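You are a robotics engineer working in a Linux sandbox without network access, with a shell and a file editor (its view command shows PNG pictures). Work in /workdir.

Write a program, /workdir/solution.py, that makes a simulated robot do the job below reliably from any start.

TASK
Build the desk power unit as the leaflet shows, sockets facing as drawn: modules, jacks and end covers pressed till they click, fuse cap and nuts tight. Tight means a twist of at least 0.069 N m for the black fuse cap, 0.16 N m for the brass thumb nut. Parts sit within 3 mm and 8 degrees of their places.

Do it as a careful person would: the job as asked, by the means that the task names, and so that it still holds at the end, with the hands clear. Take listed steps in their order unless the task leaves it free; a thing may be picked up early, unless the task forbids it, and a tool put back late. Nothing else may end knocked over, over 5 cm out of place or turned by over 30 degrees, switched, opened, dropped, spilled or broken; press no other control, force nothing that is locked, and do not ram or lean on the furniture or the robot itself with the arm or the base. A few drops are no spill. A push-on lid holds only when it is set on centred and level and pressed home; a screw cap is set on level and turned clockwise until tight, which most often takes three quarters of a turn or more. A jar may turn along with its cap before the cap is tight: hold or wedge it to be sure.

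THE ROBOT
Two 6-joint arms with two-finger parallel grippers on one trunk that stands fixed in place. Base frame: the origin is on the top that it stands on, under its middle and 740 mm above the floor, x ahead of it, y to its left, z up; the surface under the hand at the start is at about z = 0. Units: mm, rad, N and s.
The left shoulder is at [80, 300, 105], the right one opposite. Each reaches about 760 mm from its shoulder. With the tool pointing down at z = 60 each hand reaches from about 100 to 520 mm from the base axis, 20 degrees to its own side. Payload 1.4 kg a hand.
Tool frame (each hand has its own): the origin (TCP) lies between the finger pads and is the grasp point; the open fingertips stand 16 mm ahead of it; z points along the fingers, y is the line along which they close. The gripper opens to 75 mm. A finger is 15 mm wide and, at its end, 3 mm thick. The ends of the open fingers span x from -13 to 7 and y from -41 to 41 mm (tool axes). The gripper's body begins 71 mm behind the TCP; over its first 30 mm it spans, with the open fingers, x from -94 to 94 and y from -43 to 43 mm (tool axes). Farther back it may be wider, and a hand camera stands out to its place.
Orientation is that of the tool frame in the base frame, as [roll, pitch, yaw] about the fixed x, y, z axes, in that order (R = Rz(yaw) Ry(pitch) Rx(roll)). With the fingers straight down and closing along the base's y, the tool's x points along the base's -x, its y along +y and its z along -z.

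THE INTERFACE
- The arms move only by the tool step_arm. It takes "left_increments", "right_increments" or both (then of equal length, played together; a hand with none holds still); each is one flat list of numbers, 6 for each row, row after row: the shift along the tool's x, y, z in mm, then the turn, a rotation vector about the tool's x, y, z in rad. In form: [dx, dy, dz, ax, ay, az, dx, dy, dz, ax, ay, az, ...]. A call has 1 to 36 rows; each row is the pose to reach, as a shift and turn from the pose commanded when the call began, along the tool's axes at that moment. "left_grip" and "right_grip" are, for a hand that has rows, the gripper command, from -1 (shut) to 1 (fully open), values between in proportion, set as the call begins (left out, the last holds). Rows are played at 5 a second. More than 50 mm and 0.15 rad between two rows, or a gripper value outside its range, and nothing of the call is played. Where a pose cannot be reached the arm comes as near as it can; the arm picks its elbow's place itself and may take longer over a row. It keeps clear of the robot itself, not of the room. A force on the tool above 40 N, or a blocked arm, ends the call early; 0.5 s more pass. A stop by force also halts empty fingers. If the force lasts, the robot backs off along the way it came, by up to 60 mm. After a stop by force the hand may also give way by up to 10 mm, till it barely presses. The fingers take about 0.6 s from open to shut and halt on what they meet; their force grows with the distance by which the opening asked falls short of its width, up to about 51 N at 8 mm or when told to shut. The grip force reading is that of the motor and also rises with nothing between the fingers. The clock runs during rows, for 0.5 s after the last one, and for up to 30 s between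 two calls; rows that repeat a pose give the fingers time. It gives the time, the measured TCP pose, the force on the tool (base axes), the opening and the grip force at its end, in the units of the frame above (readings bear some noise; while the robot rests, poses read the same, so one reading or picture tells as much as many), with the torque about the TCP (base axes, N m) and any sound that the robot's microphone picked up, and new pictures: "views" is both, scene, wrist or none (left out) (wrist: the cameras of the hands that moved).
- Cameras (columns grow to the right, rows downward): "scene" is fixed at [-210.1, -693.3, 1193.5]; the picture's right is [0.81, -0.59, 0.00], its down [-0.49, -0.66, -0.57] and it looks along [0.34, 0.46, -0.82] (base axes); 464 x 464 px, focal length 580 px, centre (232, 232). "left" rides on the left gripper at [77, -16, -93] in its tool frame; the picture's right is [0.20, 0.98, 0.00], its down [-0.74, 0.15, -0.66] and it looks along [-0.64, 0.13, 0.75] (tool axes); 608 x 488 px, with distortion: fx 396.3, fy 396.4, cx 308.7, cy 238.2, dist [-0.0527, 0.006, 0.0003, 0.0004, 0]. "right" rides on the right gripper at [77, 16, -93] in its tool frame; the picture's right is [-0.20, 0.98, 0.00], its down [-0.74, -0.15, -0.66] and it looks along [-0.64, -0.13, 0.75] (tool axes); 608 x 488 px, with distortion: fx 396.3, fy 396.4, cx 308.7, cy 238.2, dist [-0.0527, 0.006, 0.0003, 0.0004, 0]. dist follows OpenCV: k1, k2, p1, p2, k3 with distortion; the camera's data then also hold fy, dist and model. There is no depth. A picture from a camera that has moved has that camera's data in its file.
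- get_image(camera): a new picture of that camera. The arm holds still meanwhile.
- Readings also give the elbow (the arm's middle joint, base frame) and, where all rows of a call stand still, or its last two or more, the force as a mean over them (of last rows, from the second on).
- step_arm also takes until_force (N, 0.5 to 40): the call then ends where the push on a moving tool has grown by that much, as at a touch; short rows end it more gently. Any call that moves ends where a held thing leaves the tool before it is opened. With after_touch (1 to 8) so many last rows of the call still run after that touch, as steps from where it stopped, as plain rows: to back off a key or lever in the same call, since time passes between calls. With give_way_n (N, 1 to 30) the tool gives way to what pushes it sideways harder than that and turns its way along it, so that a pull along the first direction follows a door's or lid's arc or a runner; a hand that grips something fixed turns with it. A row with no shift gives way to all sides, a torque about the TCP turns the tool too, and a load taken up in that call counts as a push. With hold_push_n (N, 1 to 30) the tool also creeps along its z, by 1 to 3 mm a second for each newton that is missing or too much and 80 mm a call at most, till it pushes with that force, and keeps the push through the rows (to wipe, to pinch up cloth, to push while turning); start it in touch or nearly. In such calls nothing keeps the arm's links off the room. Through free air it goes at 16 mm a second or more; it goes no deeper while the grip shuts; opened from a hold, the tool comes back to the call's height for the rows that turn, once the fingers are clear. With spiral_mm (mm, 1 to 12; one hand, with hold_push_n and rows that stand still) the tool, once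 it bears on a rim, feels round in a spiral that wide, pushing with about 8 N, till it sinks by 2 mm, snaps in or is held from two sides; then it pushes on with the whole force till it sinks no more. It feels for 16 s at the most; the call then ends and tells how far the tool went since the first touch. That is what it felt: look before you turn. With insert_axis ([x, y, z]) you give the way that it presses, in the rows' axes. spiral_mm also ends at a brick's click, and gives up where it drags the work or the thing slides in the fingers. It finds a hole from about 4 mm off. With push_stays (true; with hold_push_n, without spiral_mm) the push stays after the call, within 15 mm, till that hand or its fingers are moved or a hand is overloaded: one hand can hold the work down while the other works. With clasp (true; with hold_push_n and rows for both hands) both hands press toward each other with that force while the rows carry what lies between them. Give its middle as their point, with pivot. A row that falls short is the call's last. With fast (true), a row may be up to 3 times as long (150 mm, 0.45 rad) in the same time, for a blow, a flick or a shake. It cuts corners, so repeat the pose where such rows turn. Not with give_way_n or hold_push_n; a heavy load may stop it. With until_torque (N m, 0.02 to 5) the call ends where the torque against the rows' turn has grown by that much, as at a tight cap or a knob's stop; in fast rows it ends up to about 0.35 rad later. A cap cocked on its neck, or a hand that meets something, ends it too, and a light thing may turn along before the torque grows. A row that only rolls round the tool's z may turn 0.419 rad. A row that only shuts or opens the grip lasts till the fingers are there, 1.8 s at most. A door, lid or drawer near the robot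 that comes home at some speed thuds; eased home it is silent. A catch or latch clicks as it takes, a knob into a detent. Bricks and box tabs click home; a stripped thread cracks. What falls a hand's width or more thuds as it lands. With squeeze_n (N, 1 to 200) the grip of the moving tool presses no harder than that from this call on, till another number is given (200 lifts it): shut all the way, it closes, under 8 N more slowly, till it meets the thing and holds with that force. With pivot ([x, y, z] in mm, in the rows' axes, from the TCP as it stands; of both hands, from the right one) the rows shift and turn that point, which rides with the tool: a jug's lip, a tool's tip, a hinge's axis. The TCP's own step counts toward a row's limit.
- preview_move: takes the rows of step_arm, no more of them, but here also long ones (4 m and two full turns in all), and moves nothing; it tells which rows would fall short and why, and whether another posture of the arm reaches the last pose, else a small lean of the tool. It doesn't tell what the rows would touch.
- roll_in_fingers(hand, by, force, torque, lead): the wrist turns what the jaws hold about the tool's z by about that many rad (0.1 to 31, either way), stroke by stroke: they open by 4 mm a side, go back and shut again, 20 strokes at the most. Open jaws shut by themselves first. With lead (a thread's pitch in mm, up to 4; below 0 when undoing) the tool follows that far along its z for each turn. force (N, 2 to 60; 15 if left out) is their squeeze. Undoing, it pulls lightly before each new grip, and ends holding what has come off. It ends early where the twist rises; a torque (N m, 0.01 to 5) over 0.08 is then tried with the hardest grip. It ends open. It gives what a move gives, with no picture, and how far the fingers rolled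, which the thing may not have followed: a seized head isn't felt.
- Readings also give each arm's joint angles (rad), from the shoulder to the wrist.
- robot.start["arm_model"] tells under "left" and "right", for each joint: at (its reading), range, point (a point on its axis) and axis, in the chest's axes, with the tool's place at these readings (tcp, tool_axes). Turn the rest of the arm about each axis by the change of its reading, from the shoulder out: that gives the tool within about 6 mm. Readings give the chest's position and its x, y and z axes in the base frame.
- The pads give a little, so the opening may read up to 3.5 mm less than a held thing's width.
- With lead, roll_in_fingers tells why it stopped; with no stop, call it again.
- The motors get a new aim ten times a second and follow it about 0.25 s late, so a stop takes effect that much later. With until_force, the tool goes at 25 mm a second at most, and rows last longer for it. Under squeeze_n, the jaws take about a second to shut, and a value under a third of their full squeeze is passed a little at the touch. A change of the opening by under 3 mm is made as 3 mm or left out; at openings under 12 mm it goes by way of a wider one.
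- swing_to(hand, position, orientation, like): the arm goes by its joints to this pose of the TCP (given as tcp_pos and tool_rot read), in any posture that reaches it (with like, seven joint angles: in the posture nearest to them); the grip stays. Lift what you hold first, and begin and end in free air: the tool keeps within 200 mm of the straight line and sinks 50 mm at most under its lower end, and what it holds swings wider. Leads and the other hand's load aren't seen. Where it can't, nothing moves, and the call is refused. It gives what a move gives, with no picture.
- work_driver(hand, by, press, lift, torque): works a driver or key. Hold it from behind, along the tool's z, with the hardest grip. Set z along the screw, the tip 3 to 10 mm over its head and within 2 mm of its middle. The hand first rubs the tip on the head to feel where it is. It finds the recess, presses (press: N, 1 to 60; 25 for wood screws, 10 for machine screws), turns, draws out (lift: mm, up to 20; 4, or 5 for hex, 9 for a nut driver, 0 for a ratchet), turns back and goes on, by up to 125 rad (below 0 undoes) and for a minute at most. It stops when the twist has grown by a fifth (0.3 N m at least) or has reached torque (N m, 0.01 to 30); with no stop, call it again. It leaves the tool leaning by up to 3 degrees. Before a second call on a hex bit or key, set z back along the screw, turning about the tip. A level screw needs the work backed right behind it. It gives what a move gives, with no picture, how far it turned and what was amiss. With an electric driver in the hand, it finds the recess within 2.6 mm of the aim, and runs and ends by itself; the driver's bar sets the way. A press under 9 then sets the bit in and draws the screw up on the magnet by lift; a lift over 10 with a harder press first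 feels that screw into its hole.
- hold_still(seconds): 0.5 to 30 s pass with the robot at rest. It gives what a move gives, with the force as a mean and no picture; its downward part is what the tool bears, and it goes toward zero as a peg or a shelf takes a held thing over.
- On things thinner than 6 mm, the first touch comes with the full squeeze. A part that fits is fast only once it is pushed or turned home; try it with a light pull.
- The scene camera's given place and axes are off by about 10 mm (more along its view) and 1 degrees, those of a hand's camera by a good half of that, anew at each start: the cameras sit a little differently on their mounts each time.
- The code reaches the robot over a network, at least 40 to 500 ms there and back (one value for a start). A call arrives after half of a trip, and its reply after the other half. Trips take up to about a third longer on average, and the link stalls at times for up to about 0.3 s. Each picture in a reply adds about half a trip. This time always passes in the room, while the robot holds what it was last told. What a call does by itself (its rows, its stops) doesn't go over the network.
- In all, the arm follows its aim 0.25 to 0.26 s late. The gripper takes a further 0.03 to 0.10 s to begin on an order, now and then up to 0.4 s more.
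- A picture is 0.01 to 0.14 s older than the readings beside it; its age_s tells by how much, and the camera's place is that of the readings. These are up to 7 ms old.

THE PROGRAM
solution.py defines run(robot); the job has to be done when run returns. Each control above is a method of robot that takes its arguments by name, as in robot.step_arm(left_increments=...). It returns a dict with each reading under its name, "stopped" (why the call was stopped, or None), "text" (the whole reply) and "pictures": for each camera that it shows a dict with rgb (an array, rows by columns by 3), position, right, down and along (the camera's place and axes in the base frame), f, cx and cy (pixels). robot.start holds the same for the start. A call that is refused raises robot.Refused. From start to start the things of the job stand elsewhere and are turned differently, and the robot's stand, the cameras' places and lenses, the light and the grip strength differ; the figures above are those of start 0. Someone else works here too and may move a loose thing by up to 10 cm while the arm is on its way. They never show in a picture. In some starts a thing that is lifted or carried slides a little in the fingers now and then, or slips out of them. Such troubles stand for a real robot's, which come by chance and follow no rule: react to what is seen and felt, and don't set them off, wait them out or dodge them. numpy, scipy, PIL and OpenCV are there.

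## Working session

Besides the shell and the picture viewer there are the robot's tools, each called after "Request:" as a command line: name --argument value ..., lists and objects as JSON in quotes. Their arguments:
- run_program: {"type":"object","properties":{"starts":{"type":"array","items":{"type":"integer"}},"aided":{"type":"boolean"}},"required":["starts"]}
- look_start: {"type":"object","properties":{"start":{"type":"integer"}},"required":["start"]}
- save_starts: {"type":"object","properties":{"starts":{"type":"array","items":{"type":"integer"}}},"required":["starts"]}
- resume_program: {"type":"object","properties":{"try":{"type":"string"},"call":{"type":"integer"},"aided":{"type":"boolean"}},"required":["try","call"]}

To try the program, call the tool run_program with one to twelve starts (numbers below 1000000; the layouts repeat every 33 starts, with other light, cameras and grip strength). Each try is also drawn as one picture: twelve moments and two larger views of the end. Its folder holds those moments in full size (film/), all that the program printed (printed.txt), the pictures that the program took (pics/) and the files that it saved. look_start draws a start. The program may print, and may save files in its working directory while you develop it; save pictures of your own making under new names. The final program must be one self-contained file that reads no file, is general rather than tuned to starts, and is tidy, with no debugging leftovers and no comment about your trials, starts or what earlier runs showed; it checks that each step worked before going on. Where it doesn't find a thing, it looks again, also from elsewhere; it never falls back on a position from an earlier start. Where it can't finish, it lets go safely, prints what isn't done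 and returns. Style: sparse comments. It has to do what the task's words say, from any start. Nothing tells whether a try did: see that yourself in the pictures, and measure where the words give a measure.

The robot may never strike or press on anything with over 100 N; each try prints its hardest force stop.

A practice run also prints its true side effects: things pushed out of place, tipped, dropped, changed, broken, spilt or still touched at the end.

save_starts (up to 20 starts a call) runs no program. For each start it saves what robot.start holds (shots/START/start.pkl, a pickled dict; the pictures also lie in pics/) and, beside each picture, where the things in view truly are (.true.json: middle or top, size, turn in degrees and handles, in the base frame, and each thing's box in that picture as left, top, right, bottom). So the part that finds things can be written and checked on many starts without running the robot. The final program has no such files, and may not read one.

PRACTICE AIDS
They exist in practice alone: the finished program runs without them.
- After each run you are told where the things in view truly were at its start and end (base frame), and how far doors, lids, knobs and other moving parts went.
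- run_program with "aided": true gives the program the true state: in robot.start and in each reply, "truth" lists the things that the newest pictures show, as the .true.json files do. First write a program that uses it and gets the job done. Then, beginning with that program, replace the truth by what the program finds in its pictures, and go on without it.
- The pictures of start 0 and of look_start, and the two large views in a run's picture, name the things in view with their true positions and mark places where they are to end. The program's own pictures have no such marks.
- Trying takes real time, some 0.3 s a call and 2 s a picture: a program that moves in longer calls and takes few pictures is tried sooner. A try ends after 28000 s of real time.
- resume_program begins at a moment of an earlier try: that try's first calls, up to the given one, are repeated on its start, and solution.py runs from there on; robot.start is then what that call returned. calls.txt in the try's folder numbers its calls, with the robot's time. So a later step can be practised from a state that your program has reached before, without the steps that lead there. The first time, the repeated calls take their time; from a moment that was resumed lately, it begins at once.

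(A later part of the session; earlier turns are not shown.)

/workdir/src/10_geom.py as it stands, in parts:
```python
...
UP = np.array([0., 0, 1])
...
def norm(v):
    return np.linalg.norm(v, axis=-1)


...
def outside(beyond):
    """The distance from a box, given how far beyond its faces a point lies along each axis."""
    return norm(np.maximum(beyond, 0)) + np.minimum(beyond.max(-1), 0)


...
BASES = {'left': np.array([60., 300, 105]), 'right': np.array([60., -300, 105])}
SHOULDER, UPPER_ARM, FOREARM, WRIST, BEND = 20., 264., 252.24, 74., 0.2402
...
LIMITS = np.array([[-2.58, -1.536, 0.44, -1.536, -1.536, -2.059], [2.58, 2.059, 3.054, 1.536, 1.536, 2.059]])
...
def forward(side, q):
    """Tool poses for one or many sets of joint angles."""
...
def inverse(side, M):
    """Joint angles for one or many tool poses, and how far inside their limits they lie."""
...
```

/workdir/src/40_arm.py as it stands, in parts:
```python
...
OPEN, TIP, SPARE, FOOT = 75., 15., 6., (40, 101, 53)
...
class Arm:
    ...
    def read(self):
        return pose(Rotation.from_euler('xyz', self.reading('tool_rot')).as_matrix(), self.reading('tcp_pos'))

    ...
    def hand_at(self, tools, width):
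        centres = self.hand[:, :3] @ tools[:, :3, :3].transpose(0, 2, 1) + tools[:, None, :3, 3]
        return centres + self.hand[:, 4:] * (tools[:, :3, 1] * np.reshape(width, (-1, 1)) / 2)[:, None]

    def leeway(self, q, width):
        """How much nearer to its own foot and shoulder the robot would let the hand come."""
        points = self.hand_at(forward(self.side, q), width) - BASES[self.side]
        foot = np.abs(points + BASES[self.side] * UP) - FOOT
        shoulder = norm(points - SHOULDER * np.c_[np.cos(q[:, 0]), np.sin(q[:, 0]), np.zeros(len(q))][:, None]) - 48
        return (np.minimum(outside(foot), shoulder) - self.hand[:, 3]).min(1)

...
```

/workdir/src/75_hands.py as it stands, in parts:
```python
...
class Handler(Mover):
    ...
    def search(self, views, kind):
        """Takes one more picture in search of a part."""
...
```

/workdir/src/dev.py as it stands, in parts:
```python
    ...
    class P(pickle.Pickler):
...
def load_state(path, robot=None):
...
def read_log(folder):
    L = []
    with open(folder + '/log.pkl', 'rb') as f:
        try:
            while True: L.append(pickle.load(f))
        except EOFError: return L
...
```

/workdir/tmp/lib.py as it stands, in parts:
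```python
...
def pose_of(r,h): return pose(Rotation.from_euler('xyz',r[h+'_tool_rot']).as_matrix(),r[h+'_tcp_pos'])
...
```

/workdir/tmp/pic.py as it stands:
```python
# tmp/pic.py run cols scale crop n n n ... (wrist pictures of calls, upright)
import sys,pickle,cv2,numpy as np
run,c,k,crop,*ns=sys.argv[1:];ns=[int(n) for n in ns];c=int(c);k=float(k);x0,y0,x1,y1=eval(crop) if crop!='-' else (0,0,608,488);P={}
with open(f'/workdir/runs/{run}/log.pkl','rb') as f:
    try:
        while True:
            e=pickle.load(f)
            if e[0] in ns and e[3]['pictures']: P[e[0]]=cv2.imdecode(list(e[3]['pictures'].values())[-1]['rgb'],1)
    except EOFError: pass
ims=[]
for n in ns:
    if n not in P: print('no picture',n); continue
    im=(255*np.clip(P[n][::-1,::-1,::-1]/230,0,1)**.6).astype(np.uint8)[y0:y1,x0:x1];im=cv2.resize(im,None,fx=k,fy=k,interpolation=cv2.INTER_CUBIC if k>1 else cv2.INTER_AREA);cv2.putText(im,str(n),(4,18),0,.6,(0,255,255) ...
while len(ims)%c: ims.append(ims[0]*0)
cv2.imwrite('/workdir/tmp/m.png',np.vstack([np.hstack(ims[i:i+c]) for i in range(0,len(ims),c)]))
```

```bash
cd /workdir; cat src/70_route.py; sed -n '/def room/,/^    def [a-z]*(/p' src/60_world.py
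```

```text
# ---------------------------------------------------------------- choosing grasps

NEVER, NOTCH, LEVEL = 99., 7.5 * DEG, 0.17
NUDGES = grid((0, -4, 4, -9, 9, -15, 15, -22, 22), (0, -NOTCH / 3, NOTCH / 3), (0, -0.17, 0.17)).reshape(-1, 3)
ROUND_NUDGES = grid((0, 1.3, 2.6, 4), (0, -NOTCH / 3, NOTCH / 3), np.arange(24) * 15 * DEG).reshape(-1, 3)
SOLE = SPHERES[np.unique(np.argmax(Rotation.random(600, 0).apply(UP) @ SPHERES[:, :3].T + SPHERES[:, 3], 1))]


class Grasps:
    """All ways to hold a kind of part: tool poses in its frame with the fingertips just far enough over it."""

    def __init__(self, kind):
        shape, rows = kind.shape, []
        wide = shape.points[np.abs(shape.points[:, 1]) > shape.high[1] - 0.01, 2]
        low, high = np.r_[shape.low[:2], max(wide.min(), kind.grip)], np.r_[shape.high[:2], wide.max()]
        for axis, sign, angle in itertools.product(kind.axes, BOTH, np.arange(48) * NOTCH):
            y = sign * np.eye(3)[axis]
            z = rot(y * angle) @ (np.eye(3)[0] if axis == 2 else -UP)
            centre = np.where(y, shape.centre, (low + high) / 2)
            entry = np.min((high - low) / 2 / (np.abs(z) + 1e-6))
            bite = np.clip(0.75 * entry, min(8.5, entry + 2), 13)
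            at = pose(np.c_[np.cross(y, z), y, z], centre + (bite - entry - TIP) * z)
            if kind is FUSE and abs(z[0]) > 0.7:
                beyond = apply(at, [(-11, 0, TIP), (7, 0, TIP)])[:, 0] * np.sign(z[0])
                at = shift((1.6 - beyond.max()) * np.sign(z[0])) @ at
            rows.append((at, (shape.high - shape.low)[axis], max(min(2 * entry - 1, 22) - bite, 0) * (not kind.round)))
        self.poses, self.widths, self.deeper = (np.array(column) for column in zip(*rows))
        numbers = np.arange(len(rows)).reshape(-1, 48)
        self.akin = np.array([np.roll(numbers, notch, 1).ravel() for notch in (0, -1, 1)]).T


def headroom(tools, widths):
    """How far the hand is above the top."""
    heights = tools[:, 2, :3] @ SOLE[:, :3].T + np.outer(tools[:, 2, 1] * widths / 2, SOLE[:, 4]) - SOLE[:, 3]
    return heights.min(1) + tools[:, 2, 3]


def strain(arm, tools, widths, world=None, ignore=(), slant=LEVEL):
    """How unwelcome each tool pose is, counted in set-downs; without a world only reach and the top count."""
    costs, widths = np.full(len(tools), NEVER, np.float32), np.broadcast_to(widths, len(tools))
    q, margin = arm.solve(tools)
    good = np.flatnonzero((margin > 0.02) & (np.abs(tools[:, 2, 1]) < slant) & (tools[:, 2, 0] < 0.87))
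    margin = np.minimum(margin[good], arm.solve(shift(z=12) @ tools[good])[1] + 0.02)
    above = headroom(tools[good], widths[good])
    costs[good] = np.where((margin > 0.02) & (above > 0.8), np.interp(margin, (0.02, 0.08, 0.2), (1.5, 0.25, 0))
                           + np.interp(above, (0.8, 2, 4), (1.5, 0.15, 0)) + 0.3 * (1 - tools[good, 2, 2] ** 2), NEVER)
    good = np.flatnonzero(costs < NEVER)
    if world and len(good):
        room = world.room(arm, q[good], widths[good], ignore, parked=True)
        costs[good] += np.interp(room, (0, 0.5, 2.5, 5, ROOMY), (NEVER, 4, 0.6, 0.2, 0))
    return costs


class Route:
    """The cheapest chains of grasps and set-downs that bring a part to one of its goals."""

    def __init__(self, world, arms, body, goals, lean):
        self.world, self.arms, self.body, self.goals, self.lean = world, arms, body, goals, lean
        kind = body.kind
        self.grasps, self.tipping = Grasps(kind), 1. if kind is FUSE else 0.25
        self.slant = 0.5 if body.propped else LEVEL
        self.final = np.array([np.min([self.closing(arm, goal @ self.grasps.poses, self.grasps.widths) for goal in goals], 0)
                               for arm in arms])
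        places, fees = [], []
        for (spot, room), rest in itertools.product(self.spots(), kind.rests):
            alike = len(kind.twins) if abs(rest[2, 2]) > 0.9 and not kind.round else 1
            for yaw in spins(12)[:12 // alike]:
                places.append(shift(*spot) @ yaw @ rest)
                fees.append(1 + 6 / room + 1.5 * (kind is FUSE)
                            + (rest[2, 2] < 0.9) * (2 if kind.round else 0.2 + 0.3 * (abs(rest[2, 0]) < 0.9)))
        self.places, self.fees, self.checked = np.array(places), np.float32(fees), np.zeros(len(places), bool)
        self.costs = np.array([self.at(place @ self.grasps.poses) for place in places])

    def spots(self):
        """Free spots of the top, well spread over the arms' reach, each with the room round the part."""
        world, found, room = self.world, [], self.world.openness(SPOTS, self.body)
        reach = from_shoulders(SPOTS)
        for count, off in [(8, reach.max(0) - 380)] + [(6, np.abs(r - 310) - 70) for r in reach]:
            worth = np.where((room > 10) & (at_cells(world.top, SPOTS) > 0) & (SPOTS[:, 0] > 110),
                             np.minimum(room, 70) - 0.5 * np.maximum(off, 0), -1e3)
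            for _ in range(count):
                best = np.argmax(worth)
                found += [(SPOTS[best], room[best])] * int(worth[best] > -1e3)
                worth[norm(SPOTS - SPOTS[best]) < 65] = -1e3
        return found or [(np.zeros(3), 1e-3)]

    def closing(self, arm, tools, widths):
        lean = np.arccos(np.clip(-tools[:, 2, 2], -1, 1))
        costs = strain(arm, np.where((lean < 2.2 * self.lean)[:, None, None], tools, np.eye(4)), widths, self.world, [self.body])
        return costs + (lean / self.lean) ** 2

    def at(self, tools, world=None):
        """The strain of each arm with each grasp, given the tool poses that these come to."""
        costs = np.full((len(self.arms), len(tools)), NEVER, np.float32)
        level = (np.abs(tools[:, 2, 1]) < self.slant) & (tools[:, 2, 2] < -0.4)
        tools, widths = tools[level], self.grasps.widths[level]
        costs[:, level] = [strain(arm, tools, widths, world, [self.body], self.slant) for arm in self.arms]
        return costs

    def solve(self, choose):
        """Calls `choose` with the cost to go from each place and from each grasp, till its whole chain is checked.

        A part may be set down tipped by one notch; it then rights itself.
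        """
        akin, tipping = self.grasps.akin, self.tipping * np.array([0, 1, 1])
        while True:
            held = self.final
            for _ in range(4):
                onward = (self.costs + held).min((1, 2)) + self.fees + np.float32(0.25) * ~self.checked
                held = np.float32(np.minimum(self.final, ((self.costs + onward[:, None, None]).min(0)[:, akin] + tipping).min(2)))
            cost, choice, place, grasp = choose(onward, held)
            chain = []
            while len(chain) < 5:
                if place is not None:
                    chain.append(place)
                    grasp = np.unravel_index(np.argmin(self.costs[place] + held), held.shape)
                if self.final[grasp] <= held[grasp] + 1e-4:
                    break
                place = np.argmin((self.costs[:, grasp[0], akin[grasp[1]]] + tipping).min(1) + onward)
            if cost >= NEVER:
                raise Failed(f'no hand can bring the {self.body.kind.name} to its place')
            if self.checked[chain].all():
                return cost, choice, chain
            for place in chain:
                if not self.checked[place]:
                    self.costs[place] = self.at(self.places[place] @ self.grasps.poses, self.world)
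                    self.checked[place] = True

    def nudged(self, slide, tilt, skew):
        """The tool poses of all grasps, slid, tilted and skewed, and the strain of each. On round parts they slide up."""
        body, shape = self.body, self.body.shape
        grasps, half = self.grasps.poses @ about((0, 0, TIP), turn(y=tilt)), shape.high - shape.centre
        if body.kind.round:
            tools, fee = shift(z=slide) @ body.pose @ turn(z=skew) @ grasps, 0.6 * slide
        else:
            tools, fee = body.pose @ grasps, 0.15 * abs(slide) + 15 * abs(skew)
            tools[:, :3, 3] += slide * np.cross(tools[:, :3, 1], UP)
            tools = about(body.centre, turn(z=skew)) @ tools
        depth = -outside(np.abs((inv(body.pose) @ tools @ (-1, 0, TIP - 3, 1))[:, :3] - shape.centre) - half)
        fee = fee + 8 * np.maximum(np.abs(tools[:, 2, 1]) - LEVEL, 0)
        return tools, self.at(tools, self.world) + NEVER * (depth < 3) * (body.kind is not FUSE) + fee + 6 * abs(tilt)

    def first_grasp(self, used, most):
        """The arm, the grasp and the width with which to take the part from where it lies; rather none used before."""
        def choose(_, held):
            grasp = np.unravel_index(np.argmin(here + held), held.shape)
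            return (here + held)[grasp], grasp, None, grasp

        nudges = ROUND_NUDGES if self.body.kind.round else NUDGES
        tools, ways = (np.array(column) for column in zip(*(self.nudged(*nudge) for nudge in nudges)))
        for arm, grasp in used:
            ways[:, self.arms.index(arm)] += np.exp(-6 * ((tools - self.body.pose @ grasp)[..., :3, :3] ** 2).sum((2, 3)))
        here = ways.min(0)
        cost, (a, g), chain = self.solve(choose)
        if cost > most:
            raise Failed(f'the {self.body.kind.name} lies too awkwardly to be taken')
        arm, width, grasp = self.arms[a], self.grasps.widths[g], inv(self.body.pose) @ tools[np.argmin(ways[:, a, g]), g]
        grasps = np.array([grasp @ shift(z=z) for z in np.arange(0, self.grasps.deeper[g] + 0.1)])
        costs = sum(strain(arm, place @ grasps, width, self.world, [self.body], self.slant)
                    for place in [self.body.pose, *self.places[chain[:1]]])
        if not chain:
            costs += np.min([self.closing(arm, goal @ grasps, width) for goal in self.goals], 0)
        return arm, grasps[np.argmin(costs - 0.06 * np.arange(len(grasps)))], width

    def tipped(self, hold, notch):
        """All places, with the part tipped about the line along which the fingers close."""
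        shape = self.body.shape
        poses = self.places @ about(shape.centre, turn(*hold[1, :3] * notch * NOTCH))
        poses[:, 2, 3] = -(poses[:, 2, :3] @ shape.points.T).min(1)
        return poses

    def next_place(self, arm, width):
        """As this arm now holds the part: the number of its goal, or else where to set it down and how it will lie."""
        def choose(onward, _):
            for _ in range(300):
                best = np.unravel_index(np.argmin(there + onward), there.shape)
                if sure[best]:
                    break
                there[best] += strain(arm, tools[best][None], width, self.world, [self.body])[0] - bare[best]
                sure[best] = True
            best = np.unravel_index(np.argmin(there + onward + NEVER * ~sure), there.shape)
            return (there + onward)[best], best, best[1], None

        if self.body.kind.round:
            holds = arm.hold @ turn(z=np.arctan2(-arm.hold[1, 0], arm.hold[1, 1])) @ spins(2)
            arm.hold = holds[np.argmin(holds[:, 2, :3] @ self.body.kind.rests[1][2, :3])]
        direct = self.closing(arm, self.goals @ inv(arm.hold), width)
        if direct.min() > 1.2:
            notches = np.arange(-5, 6)
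            poses = np.array([self.tipped(arm.hold, notch) for notch in notches])
            tools = poses @ inv(arm.hold)
            bare = np.array([strain(arm, row, width) for row in tools])
            there, sure = bare + self.tipping * np.abs(notches)[:, None] ** 3, np.zeros(bare.shape, bool)
            try:
                cost, best, _ = self.solve(choose)
                if cost < direct.min() - 0.3:
                    return None, (poses[best], self.places[best[1]])
            except Failed:
                if direct.min() >= NEVER:
                    raise
        return np.argmin(direct), None


    def room(self, arm, q, width, ignore=(), parked=False):
        """For many joint readings, the arm's distance from all else. Beside it, a window frame may jut from the wall."""
        points, radii = arm.spheres(q, width)
        if arm.held and arm.held not in ignore:
            tools, shape = arm.tools(q) @ arm.hold, arm.held.shape
            load = grid(*[np.linspace(a, b, int((b - a) / 25) + 2) for a, b in zip(shape.low, shape.high)]).reshape(-1, 3)
            points = np.concatenate([points, load @ tools[:, :3, :3].transpose(0, 2, 1) + tools[:, None, :3, 3]], 1)
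            radii = np.r_[radii, np.zeros(len(load))]
        x, y, z = np.moveaxis(points, -1, 0)
        behind = np.clip(np.min([self.far - WINDOW[0] - x + radii, np.abs(y) - 300, z + radii - WINDOW[1]], 0) / 25, 0, 1)
        inside = at_cells(self.inside, points - np.clip(z, 0, 260)[..., None] * (LEAFLET_SLANT, 0, 0)) - SILL * behind
        room = 0.35 * (np.min([inside, self.far - x, x + 55 + np.maximum(z - 220, 0) * 3], 0) - radii)
        for bodies, chosen in (([b for b in self.bodies if b not in ignore], z - radii < 70 + ROOMY),
                               ([self.stand], (x < 160) & (radii < 45))):
            distance = self.distance(points[chosen], bodies, 44 + ROOMY) - np.broadcast_to(radii, room.shape)[chosen]
            room[chosen] = np.minimum(room[chosen], distance)
        other = next(a for a in arm.rig.arms if a is not arm)
        theirs, sizes = other.spheres((other.solve(other.rest)[0] if parked else other.joints)[None], other.gap)
        own, their = ((r > 12) | (np.arange(len(r)) % 9 == 0) for r in (radii, sizes))
        gaps = cdist(points[:, own].reshape(-1, 3), theirs[0, their]) - sizes[their]
        bumps = [0.5 + norm((q - bump) * (15, 15, 12, 8, 8, 4)) for bump in arm.bumps]
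        gaps = gaps.min(1).reshape(len(q), -1) - radii[own]
        return np.min([room.min(1), 0.3 * (gaps.min(1) - 40), (arm.leeway(q, width) + 6) / 4, *bumps], 0)

    def move_unit(self, at):
        carry = from_twist(to_twist(at @ inv(self.built[0].home)))
        for body in self.built:
            body.place(carry @ body.home)

    def locate(self, view):
```

```bash
cd /workdir; cat tmp/lib.py; sed -n 1,188p src/dev.py | head -120; ls runs/049_start9; grep -n "^49[2-9]\|^ *49[2-9]" runs/049_start9/calls.txt | cut -c1-300 | head
```

```text
import os
os.environ['OMP_NUM_THREADS']=os.environ['OPENBLAS_NUM_THREADS']='1'
import pickle,glob,json,time,sys
for f in sorted(glob.glob('/workdir/src/[0-9]*.py'))+['/workdir/src/dev.py']: exec(compile(open(f).read(),f,'exec'))
def pose_of(r,h): return pose(Rotation.from_euler('xyz',r[h+'_tool_rot']).as_matrix(),r[h+'_tcp_pos'])
def sheet(ims,c,f='/workdir/tmp/m.png',k=1):
    ims=list(ims)
    while len(ims)%c: ims.append(ims[0]*0)
    g=np.vstack([np.hstack(ims[i:i+c]) for i in range(0,len(ims),c)])
    cv2.imwrite(f,cv2.resize(g,None,fx=k,fy=k,interpolation=cv2.INTER_AREA))
LC=np.uint8([(0,0,0),(110,140,110),(80,100,80),(50,50,50),(140,140,140),(255,255,255),(0,0,255),(0,128,255),(0,255,255),(0,255,0),(255,0,0),(255,0,200)])
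def plan_view(w,text=''):
    im=np.zeros(CELLS+(3,),np.uint8);im[w.inside>0]=(70,90,70);im[(w.votes>.3)]+=np.uint8((40,50,40));im[(w.votes<-.3)&(w.inside<0)]=(0,0,70)
    for b in [w.stand]+w.bodies:
        for s,p in zip(b.shape.solids,b.shape.paints[b.shape.starts]): fill(im,cells(apply(b.pose,s)),tuple(PALETTE[p][::-1]*1.25))
    im=im[::-1,::-1][50:-50,40:-40].copy();cv2.putText(im,text,(4,26),0,1,(0,255,255),2)
    return im
def at_call(run,ck,n):
    """state of a checkpoint with the reply of call n"""
    b=load_state(f'/workdir/runs/{run}/ck_{ck}.pkl'); b.rig.robot=Replay('/workdir/runs/'+run,n); b.rig.reply=b.rig.robot.start
    for a in b.rig.arms: a.slack=np.zeros(6); a.command=a.read
    return b


# ================= development harness
import pickle, time, os, sys, traceback, glob, resource
cv2.setNumThreads(1)
np.set_printoptions(precision=2, suppress=True, linewidth=200)
_G = globals()
def _named():
    d = {}
    for n, v in list(_G.items()):
        if isinstance(v, type) and v.__module__ == Kind.__module__: d['c' + n] = v
    ks = LOOSE + [HOUSING, FRAME, STAND, FUSE]
    for k in ks: d['k' + k.name] = k; d['s' + k.name] = k.shape
    for s in BOTH: d[f'kf{s}'] = FINGERS[s]; d[f'sf{s}'] = FINGERS[s].shape
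    for i, s in enumerate([PALM, HAND] + LINKS): d[f'sx{i}'] = s
    d["cc"] = Builder
    return d
def save_state(obj, path):
    ids = {id(v): n for n, v in _named().items()}
    class P(pickle.Pickler):
        def persistent_id(self, o): return 'robot' if isinstance(o, (Tap, Replay)) else ids.get(id(o))
    import gzip
    with gzip.open(path, 'wb', 1) as f: P(f).dump(obj)
def load_state(path, robot=None):
    d = _named(); d['robot'] = robot
    class U(pickle.Unpickler):
        def persistent_load(self, n): return d[n]
    import gzip
    b = U(gzip.open(path, 'rb')).load()
    b.__class__ = Builder
    for o, d in [(b, dict(origin=None, used=[], block_tries=3, width=0, adrift=False, needed_fit=.6, written_off=0)), (b.rig, dict(clicks=0)), (b.world, dict(unit_fit=1, lost={}))] + [(a, dict(bumps=[], shut=True, command=a.read, hand=SPHERES * (1, -np.sign(BASES[a.side][1]), 1, 1, -np.sign(BASES[a.side][1])))) for a in b.rig.arms] + [(x, dict(certainty=0, score=0, propped=False)) for x in b.world.bodies]:
        for k, v in d.items(): o.__dict__.setdefault(k, v)
    if not hasattr(b.world, 'far'): b.world.chart([])
    return b
def pack(r):
    r = dict(r); r['pictures'] = {k: dict(p, rgb=cv2.imencode('.png', np.uint8(p['rgb']))[1]) for k, p in r.get('pictures', {}).items()}
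    return r
def unpack(r):
    r = dict(r); r['pictures'] = {k: dict(p, rgb=cv2.imdecode(p['rgb'], 1)) for k, p in r['pictures'].items()}
    return r
def read_log(folder):
    L = []
    with open(folder + '/log.pkl', 'rb') as f:
        try:
            while True: L.append(pickle.load(f))
        except EOFError: return L
USUAL = ('time_s', 'left_', 'right_', 'left joints', 'right joints', 'chest ', 'picture', 'stops so far', 'truth', 'hardest press')
class Tap:
    def __init__(s, robot, n=0):
        s.robot, s.start, s.n, s.Refused = robot, robot.start, n, robot.Refused
        s.f = open('log.pkl', 'wb'); pickle.dump((n, 'start', {}, pack(s.start)), s.f)
    def __getattr__(s, name):
        def call(**kw):
            try: r = getattr(s.robot, name)(**kw)
            except s.Refused as e:
                print('REFUSED', name, e); raise
            s.n += 1; pickle.dump((s.n, name, kw, pack(r)), s.f); s.f.flush()
            odd = [l for l in r['text'].split('\n') if not l.startswith(USUAL) and l.strip()]
            if odd: print(f'   [{s.n}]', ' | '.join(odd)[:400])
            return r
        return call
class Replay:
    class Refused(Exception): pass
    class End(BaseException): pass
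    def __init__(s, folder, n=None, last=1e9):
        s.L = {e[0]: e for e in read_log(folder)}; s.n = min(s.L) if n is None else n; s.start = unpack(s.L[s.n][3]); s.last = last
    def __getattr__(s, name):
        def call(**kw):
            s.n += 1
            if s.n not in s.L or s.n > s.last: raise s.End()
            return unpack(s.L[s.n][3])
        return call
def draw(view, traces, k=1, text=''):
    im = (255 * np.clip(view.rgb[..., ::-1] / 230, 0, 1) ** .7).astype(np.uint8)
    im = cv2.resize(im, None, fx=k, fy=k, interpolation=cv2.INTER_CUBIC)
    for t in traces:
        px = view.project(apply(t.body.pose, t.points)); tr = t.match(.9)[1] if hasattr(t, 'found') else np.ones(len(px))
        for p, w in zip(px, tr): cv2.circle(im, tuple(int(v) for v in ((p + .5) * k - .5) * 16), 14, (0, 255, 0) if w > .5 else (0, 0, 255), -1, cv2.LINE_AA, 4)
    im = im[::-1, ::-1].copy(); cv2.putText(im, text, (4, 16), 0, .5, (0, 255, 255), 1)
    return im
def tw(M): return to_twist(M) * [1, 1, 1, 57.3, 57.3, 57.3]
def checkpoint(b, tag=''):
    if isinstance(b.rig.robot, Tap):
        save_state(b, f'ck_{b.rig.robot.n}.pkl')
    print(f'== checkpoint {b.rig.robot.n} {tag} t={b.rig.reply["time_s"]} cpu={time.process_time():.0f} mem={resource.getrusage(0).ru_maxrss // 1024}')
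def resume(robot):
    """the state saved at the moment that robot.start shows"""
    best = None
    for f in sorted(glob.glob(open('/workdir/tmp/resume.txt').read().strip())):
        b = load_state(f); r = b.rig.reply
        d = sum(np.abs(np.array(r[k]) - robot.start[k]).sum() for k in ('left_tcp_pos', 'right_tcp_pos', 'time_s'))
        if best is None or d < best[0]: best = d, f, b
    d, f, b = best
    print('resume', f, round(d, 1))
    b.rig.robot = Tap(robot, int(f.split('_')[-1][:-4])); b.rig.reply = robot.start
    for a in b.rig.arms:
        if not hasattr(a, 'command'): a.command = a.read
    return b
def _wrap(cls, name, after):
    f = getattr(cls, name)
    def g(self, *a, **k):
        pre = after(self, *a, **k); next(pre)
        r = f(self, *a, **k)
        try: pre.send(r)
        except StopIteration: pass
        return r
    setattr(cls, name, g)
def _n(arm): return arm.rig.robot.n
def snap(view, bodies, tag):
    if not isinstance(view.arm.rig.robot, Tap) and not os.environ.get('SNAP'): return
    hand = view.hand; view.hand = [h for h in hand if not any(h[0] is b.shape for b in bodies)]
    T = [t for t in (Trace(view, b, bodies) for b in in_sight(view, bodies, 400)) if len(t.edge) > 3]
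    for t in T: t.search(3)
    view.hand = hand
    cv2.imwrite(os.environ.get('SNAP', '') + f'v{_n(view.arm):03d}.jpg', draw(view, T, text=f'{_n(view.arm)} {tag}'), [1, 88])
def _look(self, arm):
    yield_ = yield
    print(f'  {_n(arm)} look {arm.side[0]} slack', (arm.slack * [1, 1, 1, 57, 57, 57]).round(1), f'unit {self.world.unit_fit:.2f}', tw(self.world.built[0].pose)[[0, 1, 5]].round(1))
    snap(yield_, self.world.bodies + [arm.held] * bool(arm.held), 'look')
def _load(self, arm, view):
calls.txt
ck_122.pkl
ck_139.pkl
ck_157.pkl
ck_173.pkl
ck_194.pkl
ck_235.pkl
ck_241.pkl
ck_25.pkl
ck_280.pkl
ck_308.pkl
ck_333.pkl
ck_369.pkl
ck_382.pkl
ck_411.pkl
ck_449.pkl
ck_472.pkl
ck_53.pkl
ck_59.pkl
ck_84.pkl
ck_97.pkl
film
film.png
log.pkl
pics
printed.txt
solution.py
trace.txt
v027.jpg
v030.jpg
v031.jpg
v035.jpg
v038.jpg
v039.jpg
v040.jpg
v047.jpg
v050.jpg
v053.jpg
v054.jpg
v058.jpg
v067.jpg
v070.jpg
v071.jpg
v072.jpg
v078.jpg
v081.jpg
v084.jpg
v085.jpg
v088.jpg
v089.jpg
v093.jpg
v096.jpg
v103.jpg
v107.jpg
v108.jpg
v109.jpg
v110.jpg
v111.jpg
v115.jpg
v118.jpg
v119.jpg
v122.jpg
v123.jpg
v127.jpg
v128.jpg
v129.jpg
v133.jpg
v136.jpg
v139.jpg
v140.jpg
v143.jpg
v144.jpg
v145.jpg
v150.jpg
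v153.jpg
v154.jpg
v157.jpg
v158.jpg
v161.jpg
v162.jpg
v163.jpg
v167.jpg
v170.jpg
v173.jpg
v174.jpg
v177.jpg
v178.jpg
v182.jpg
v185.jpg
v186.jpg
v190.jpg
v193.jpg
v199.jpg
v200.jpg
v203.jpg
v204.jpg
v208.jpg
v211.jpg
v212.jpg
v216.jpg
v220.jpg
v221.jpg
v222.jpg
v223.jpg
v228.jpg
v231.jpg
v232.jpg
v235.jpg
v237.jpg
v240.jpg
v254.jpg
v263.jpg
v266.jpg
v267.jpg
v268.jpg
v274.jpg
v277.jpg
v280.jpg
v282.jpg
v285.jpg
v286.jpg
v290.jpg
v291.jpg
v294.jpg
v295.jpg
v296.jpg
v301.jpg
v304.jpg
v305.jpg
v308.jpg
v309.jpg
v312.jpg
v313.jpg
v317.jpg
v321.jpg
v322.jpg
v323.jpg
v327.jpg
v330.jpg
v333.jpg
v335.jpg
v339.jpg
v340.jpg
v344.jpg
v347.jpg
v348.jpg
v352.jpg
v355.jpg
v356.jpg
v357.jpg
v358.jpg
v363.jpg
v366.jpg
v369.jpg
v370.jpg
v373.jpg
v374.jpg
v378.jpg
v381.jpg
v388.jpg
v391.jpg
v392.jpg
v396.jpg
v399.jpg
v400.jpg
v401.jpg
v405.jpg
v408.jpg
v411.jpg
v413.jpg
v416.jpg
v417.jpg
v421.jpg
v425.jpg
v426.jpg
v430.jpg
v434.jpg
v435.jpg
v436.jpg
v443.jpg
v446.jpg
v449.jpg
v450.jpg
v453.jpg
v454.jpg
v459.jpg
v462.jpg
v463.jpg
v464.jpg
v469.jpg
v472.jpg
v473.jpg
v476.jpg
v477.jpg
v481.jpg
v484.jpg
v485.jpg
v486.jpg
v489.jpg
v491.jpg
v493.jpg
492:492 1547.0 s step_arm
493:493 1548.8 s step_arm
494:494 1552.7 s step_arm
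495:495 1555.8 s step_arm
496:496 1559.1 s step_arm
497:497 1561.4 s step_arm
498:498 1563.5 s step_arm
499:499 1565.6 s step_arm
```

```bash
cd /workdir; grep -l "meet the robot's body" runs/*/trace.txt | wc -l; grep -c "meet the robot's body" runs/*/trace.txt | grep -v ":0"
```

```text
16
runs/016_start17/trace.txt:1
runs/016_start5/trace.txt:3
runs/018_start11/trace.txt:18
runs/025_start132/trace.txt:1
runs/029_start251/trace.txt:7
runs/030_start279/trace.txt:11
runs/037_start315/trace.txt:12
runs/040_start315/trace.txt:15
runs/041_start315/trace.txt:2
runs/042_start348/trace.txt:2
runs/048_start26/trace.txt:1
runs/048_start27/trace.txt:3
runs/049_start22/trace.txt:1
runs/049_start27/trace.txt:5
runs/049_start4/trace.txt:1
runs/049_start9/trace.txt:13
```

```bash
cd /workdir/tmp; cat > q1.py <<'E'
exec(open('/workdir/tmp/lib.py').read())
b=load_state('/workdir/runs/049_start9/ck_472.pkl'); arm=b.rig.arms[0]; print(arm.side)
L={e[0]:e for e in read_log('/workdir/runs/049_start9')}
for n in range(489,512):
    r=L[n][3]; P=pose_of(r,'left'); q=inverse('left',P)[0]
    pts=arm.hand_at(forward('left',q[None]),r['left_finger_gap'])[0]-BASES['left']
    foot=outside(np.abs(pts+BASES['left']*UP)-FOOT)-arm.hand[:,3]
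    sh=norm(pts-SHOULDER*np.r_[np.cos(q[0]),np.sin(q[0]),0])-48-arm.hand[:,3]
    print(n,np.round(P[:3,3]),q.round(2),'gap',r['left_finger_gap'],'lee %.1f'%arm.leeway(q[None],r['left_finger_gap'])[0],'foot %.1f'%foot.min(),arm.hand[foot.argmin()],'sh %.1f'%sh.min(),arm.hand[sh.argmin()][:3],'OUT' if 'out of reach' in r['text'] else '')
print(SHOULDER,BASES,LIMITS,UPPER_ARM,FOREARM,WRIST)
E
python3 q1.py; python3 pic.py 049_start9 2 0.8 - 493 491 2>&1 | tail -1
```

```text
left
489 [182. 247.  71.] [-0.13 -0.6   2.45  1.32  0.04  1.86] gap 19.8 lee 3.4 foot 59.8 [-25.27  10.45   4.     0.33   1.  ] sh 3.4 [-88.  45. -56.] 
490 [189. 245.  74.] [-0.74 -0.51  2.41  1.27  0.01 -1.51] gap 19.8 lee 31.6 foot 51.9 [-61.58 -17.33 -24.     1.17  -1.  ] sh 31.6 [-37.89 -27.   -49.  ] 
491 [189. 245.  74.] [-0.74 -0.51  2.41  1.27  0.01 -1.51] gap 19.8 lee 31.6 foot 51.9 [-61.58 -17.33 -24.     1.17  -1.  ] sh 31.6 [-37.89 -27.   -49.  ] 
492 [189. 244.  74.] [-0.74 -0.51  2.41  1.27  0.01 -1.51] gap 32.9 lee 25.3 foot 49.0 [-47.31 -12.5  -13.     0.84  -1.  ] sh 25.3 [-37.89 -27.   -49.  ] 
493 [194. 242.  98.] [-0.73 -0.49  2.31  1.36  0.01 -1.52] gap 32.9 lee 38.0 foot 69.4 [-35.64 -11.41  -4.     0.57  -1.  ] sh 38.0 [-45.59 -22.61 -36.  ] 
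494 [143. 242. 102.] [-0.72 -0.49  2.29  1.37  0.01 -0.23] gap 32.9 lee 7.6 foot 38.7 [ 7.   -9.12 15.    0.   -1.  ] sh 7.6 [ 71. -22. -61.] OUT
495 [194. 243. 102.] [-0.73 -0.5   2.29  1.37  0.02 -1.51] gap 32.9 lee 39.1 foot 72.2 [-35.64 -11.41  -4.     0.57  -1.  ] sh 39.1 [-35.07 -22.61 -36.  ] 
496 [148. 271. 103.] [-0.52 -0.53  2.31  1.39  0.02 -0.33] gap 32.9 lee 7.0 foot 42.2 [ 7.   -9.12 15.    0.   -1.  ] sh 7.0 [  7.   -11.41  -4.  ] OUT
497 [168. 268. 101.] [-0.62 -0.52  2.31  1.38  0.02 -0.87] gap 32.9 lee 14.2 foot 53.4 [ 7.   -9.12 15.    0.   -1.  ] sh 14.2 [  7.   -17.33 -24.  ] 
498 [146. 264. 103.] [-0.58 -0.53  2.3   1.39  0.02 -0.33] gap 32.9 lee 8.0 foot 41.0 [ 7.   -9.12 15.    0.   -1.  ] sh 8.0 [  7.   -11.41  -4.  ] OUT
499 [166. 268. 102.] [-0.62 -0.52  2.3   1.39  0.02 -0.86] gap 32.9 lee 13.7 foot 53.2 [ 7.   -9.12 15.    0.   -1.  ] sh 13.7 [  7.   -17.33 -24.  ] 
500 [148. 265. 103.] [-0.57 -0.54  2.31  1.38  0.02 -0.33] gap 32.9 lee 9.2 foot 42.0 [ 7.   -9.12 15.    0.   -1.  ] sh 9.2 [  7.   -11.41  -4.  ] OUT
501 [148. 265. 103.] [-0.57 -0.54  2.31  1.38  0.02 -0.33] gap 32.9 lee 9.1 foot 42.0 [ 7.   -9.12 15.    0.   -1.  ] sh 9.1 [  7.   -11.41  -4.  ] OUT
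502 [159. 265. 111.] [-0.53 -0.5   2.25  1.39  0.02 -0.36] gap 32.9 lee 18.9 foot 55.2 [ 7.   -9.12 15.    0.   -1.  ] sh 18.9 [ 71. -22. -61.] 
503 [152. 263. 111.] [-0.49 -0.51  2.26  1.4   0.02 -0.16] gap 32.9 lee 14.7 foot 53.2 [ 7.   -9.12 15.    0.   -1.  ] sh 14.7 [ 71. -22. -61.] OUT
504 [157. 265. 110.] [-0.53 -0.5   2.26  1.39  0.02 -0.34] gap 32.9 lee 17.4 foot 53.2 [ 7.   -9.12 15.    0.   -1.  ] sh 17.4 [  7.   -10.45   4.  ] 
505 [151. 261. 110.] [-0.52 -0.5   2.26  1.4   0.02 -0.15] gap 32.9 lee 14.1 foot 50.9 [ 7.   -9.12 15.    0.   -1.  ] sh 14.1 [ 71. -22. -61.] OUT
506 [156. 265. 110.] [-0.53 -0.5   2.26  1.39  0.02 -0.33] gap 32.9 lee 16.9 foot 52.5 [ 7.   -9.12 15.    0.   -1.  ] sh 16.9 [  7.   -10.45   4.  ] 
507 [146. 261. 113.] [-0.53 -0.5   2.25  1.43  0.02 -0.15] gap 32.9 lee 15.5 foot 50.9 [ 7.   -9.12 15.    0.   -1.  ] sh 15.5 [ 7.   -9.72 10.  ] OUT
508 [155. 264. 110.] [-0.53 -0.49  2.26  1.39  0.02 -0.32] gap 32.9 lee 16.6 foot 51.9 [ 7.   -9.12 15.    0.   -1.  ] sh 16.6 [ 71. -22. -61.] 
509 [151. 264. 109.] [-0.5  -0.5   2.26  1.4   0.02 -0.18] gap 32.9 lee 13.9 foot 50.4 [ 7.   -9.12 15.    0.   -1.  ] sh 13.9 [ 71. -22. -61.] OUT
510 [154. 264. 109.] [-0.54 -0.5   2.27  1.39  0.02 -0.3 ] gap 32.9 lee 15.6 foot 50.8 [ 7.   -9.12 15.    0.   -1.  ] sh 15.6 [ 71. -22. -61.] 
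511 [150. 263. 108.] [-0.52 -0.5   2.27  1.4   0.03 -0.19] gap 32.9 lee 12.8 foot 48.6 [ 7.   -9.12 15.    0.   -1.  ] sh 12.8 [ 71. -22. -61.] OUT
20.0 {'left': array([ 60., 300., 105.]), 'right': array([  60., -300.,  105.])} [[-2.58 -1.54  0.44 -1.54 -1.54 -2.06]
 [ 2.58  2.06  3.05  1.54  1.54  2.06]] 264.0 252.24 74.0
```

View /workdir/runs/049_start9/film.png

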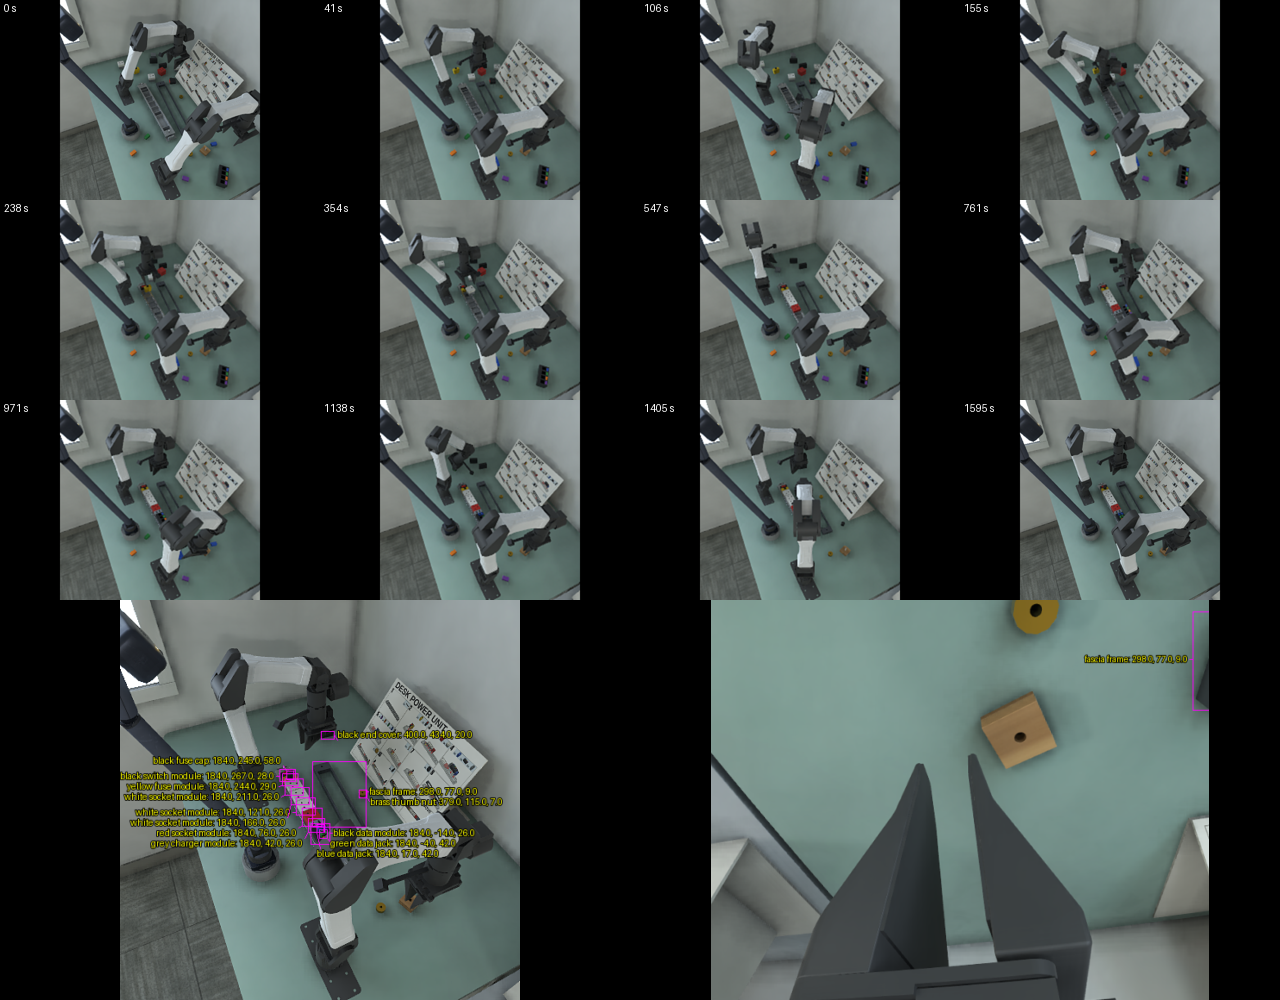

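```bash
cd /workdir/tmp; df -h /workdir | tail -1; ls ../runs/*/log.pkl | wc -l; cat > q2.py <<'E'
exec(open('/workdir/tmp/lib.py').read())
rows=[]
for f in sorted(glob.glob('/workdir/runs/0[1-9]*/log.pkl')):
    try: L=read_log(os.path.dirname(f))
    except Exception as e: continue
    for e in L:
        if not isinstance(e,tuple) or len(e)!=4: break
        r=e[3]
        for h in 'left','right':
            if h+'_increments' in e[2]:
                out=bool(re.search(h+" hand out of reach.*robot's body",r['text']))
                rows.append((f.split('/')[3],e[0],h,pose_of(r,h),r[h+'_finger_gap'],out))
pickle.dump(rows,open('body.pkl','wb')); print(len(rows),sum(r[5] for r in rows))
E
time python3 q2.py
```

```text
/dev/vda        252G   17G   65G  21% /
93
30478 61
real	0m11.813s
user	0m2.860s
sys	0m2.454s
```

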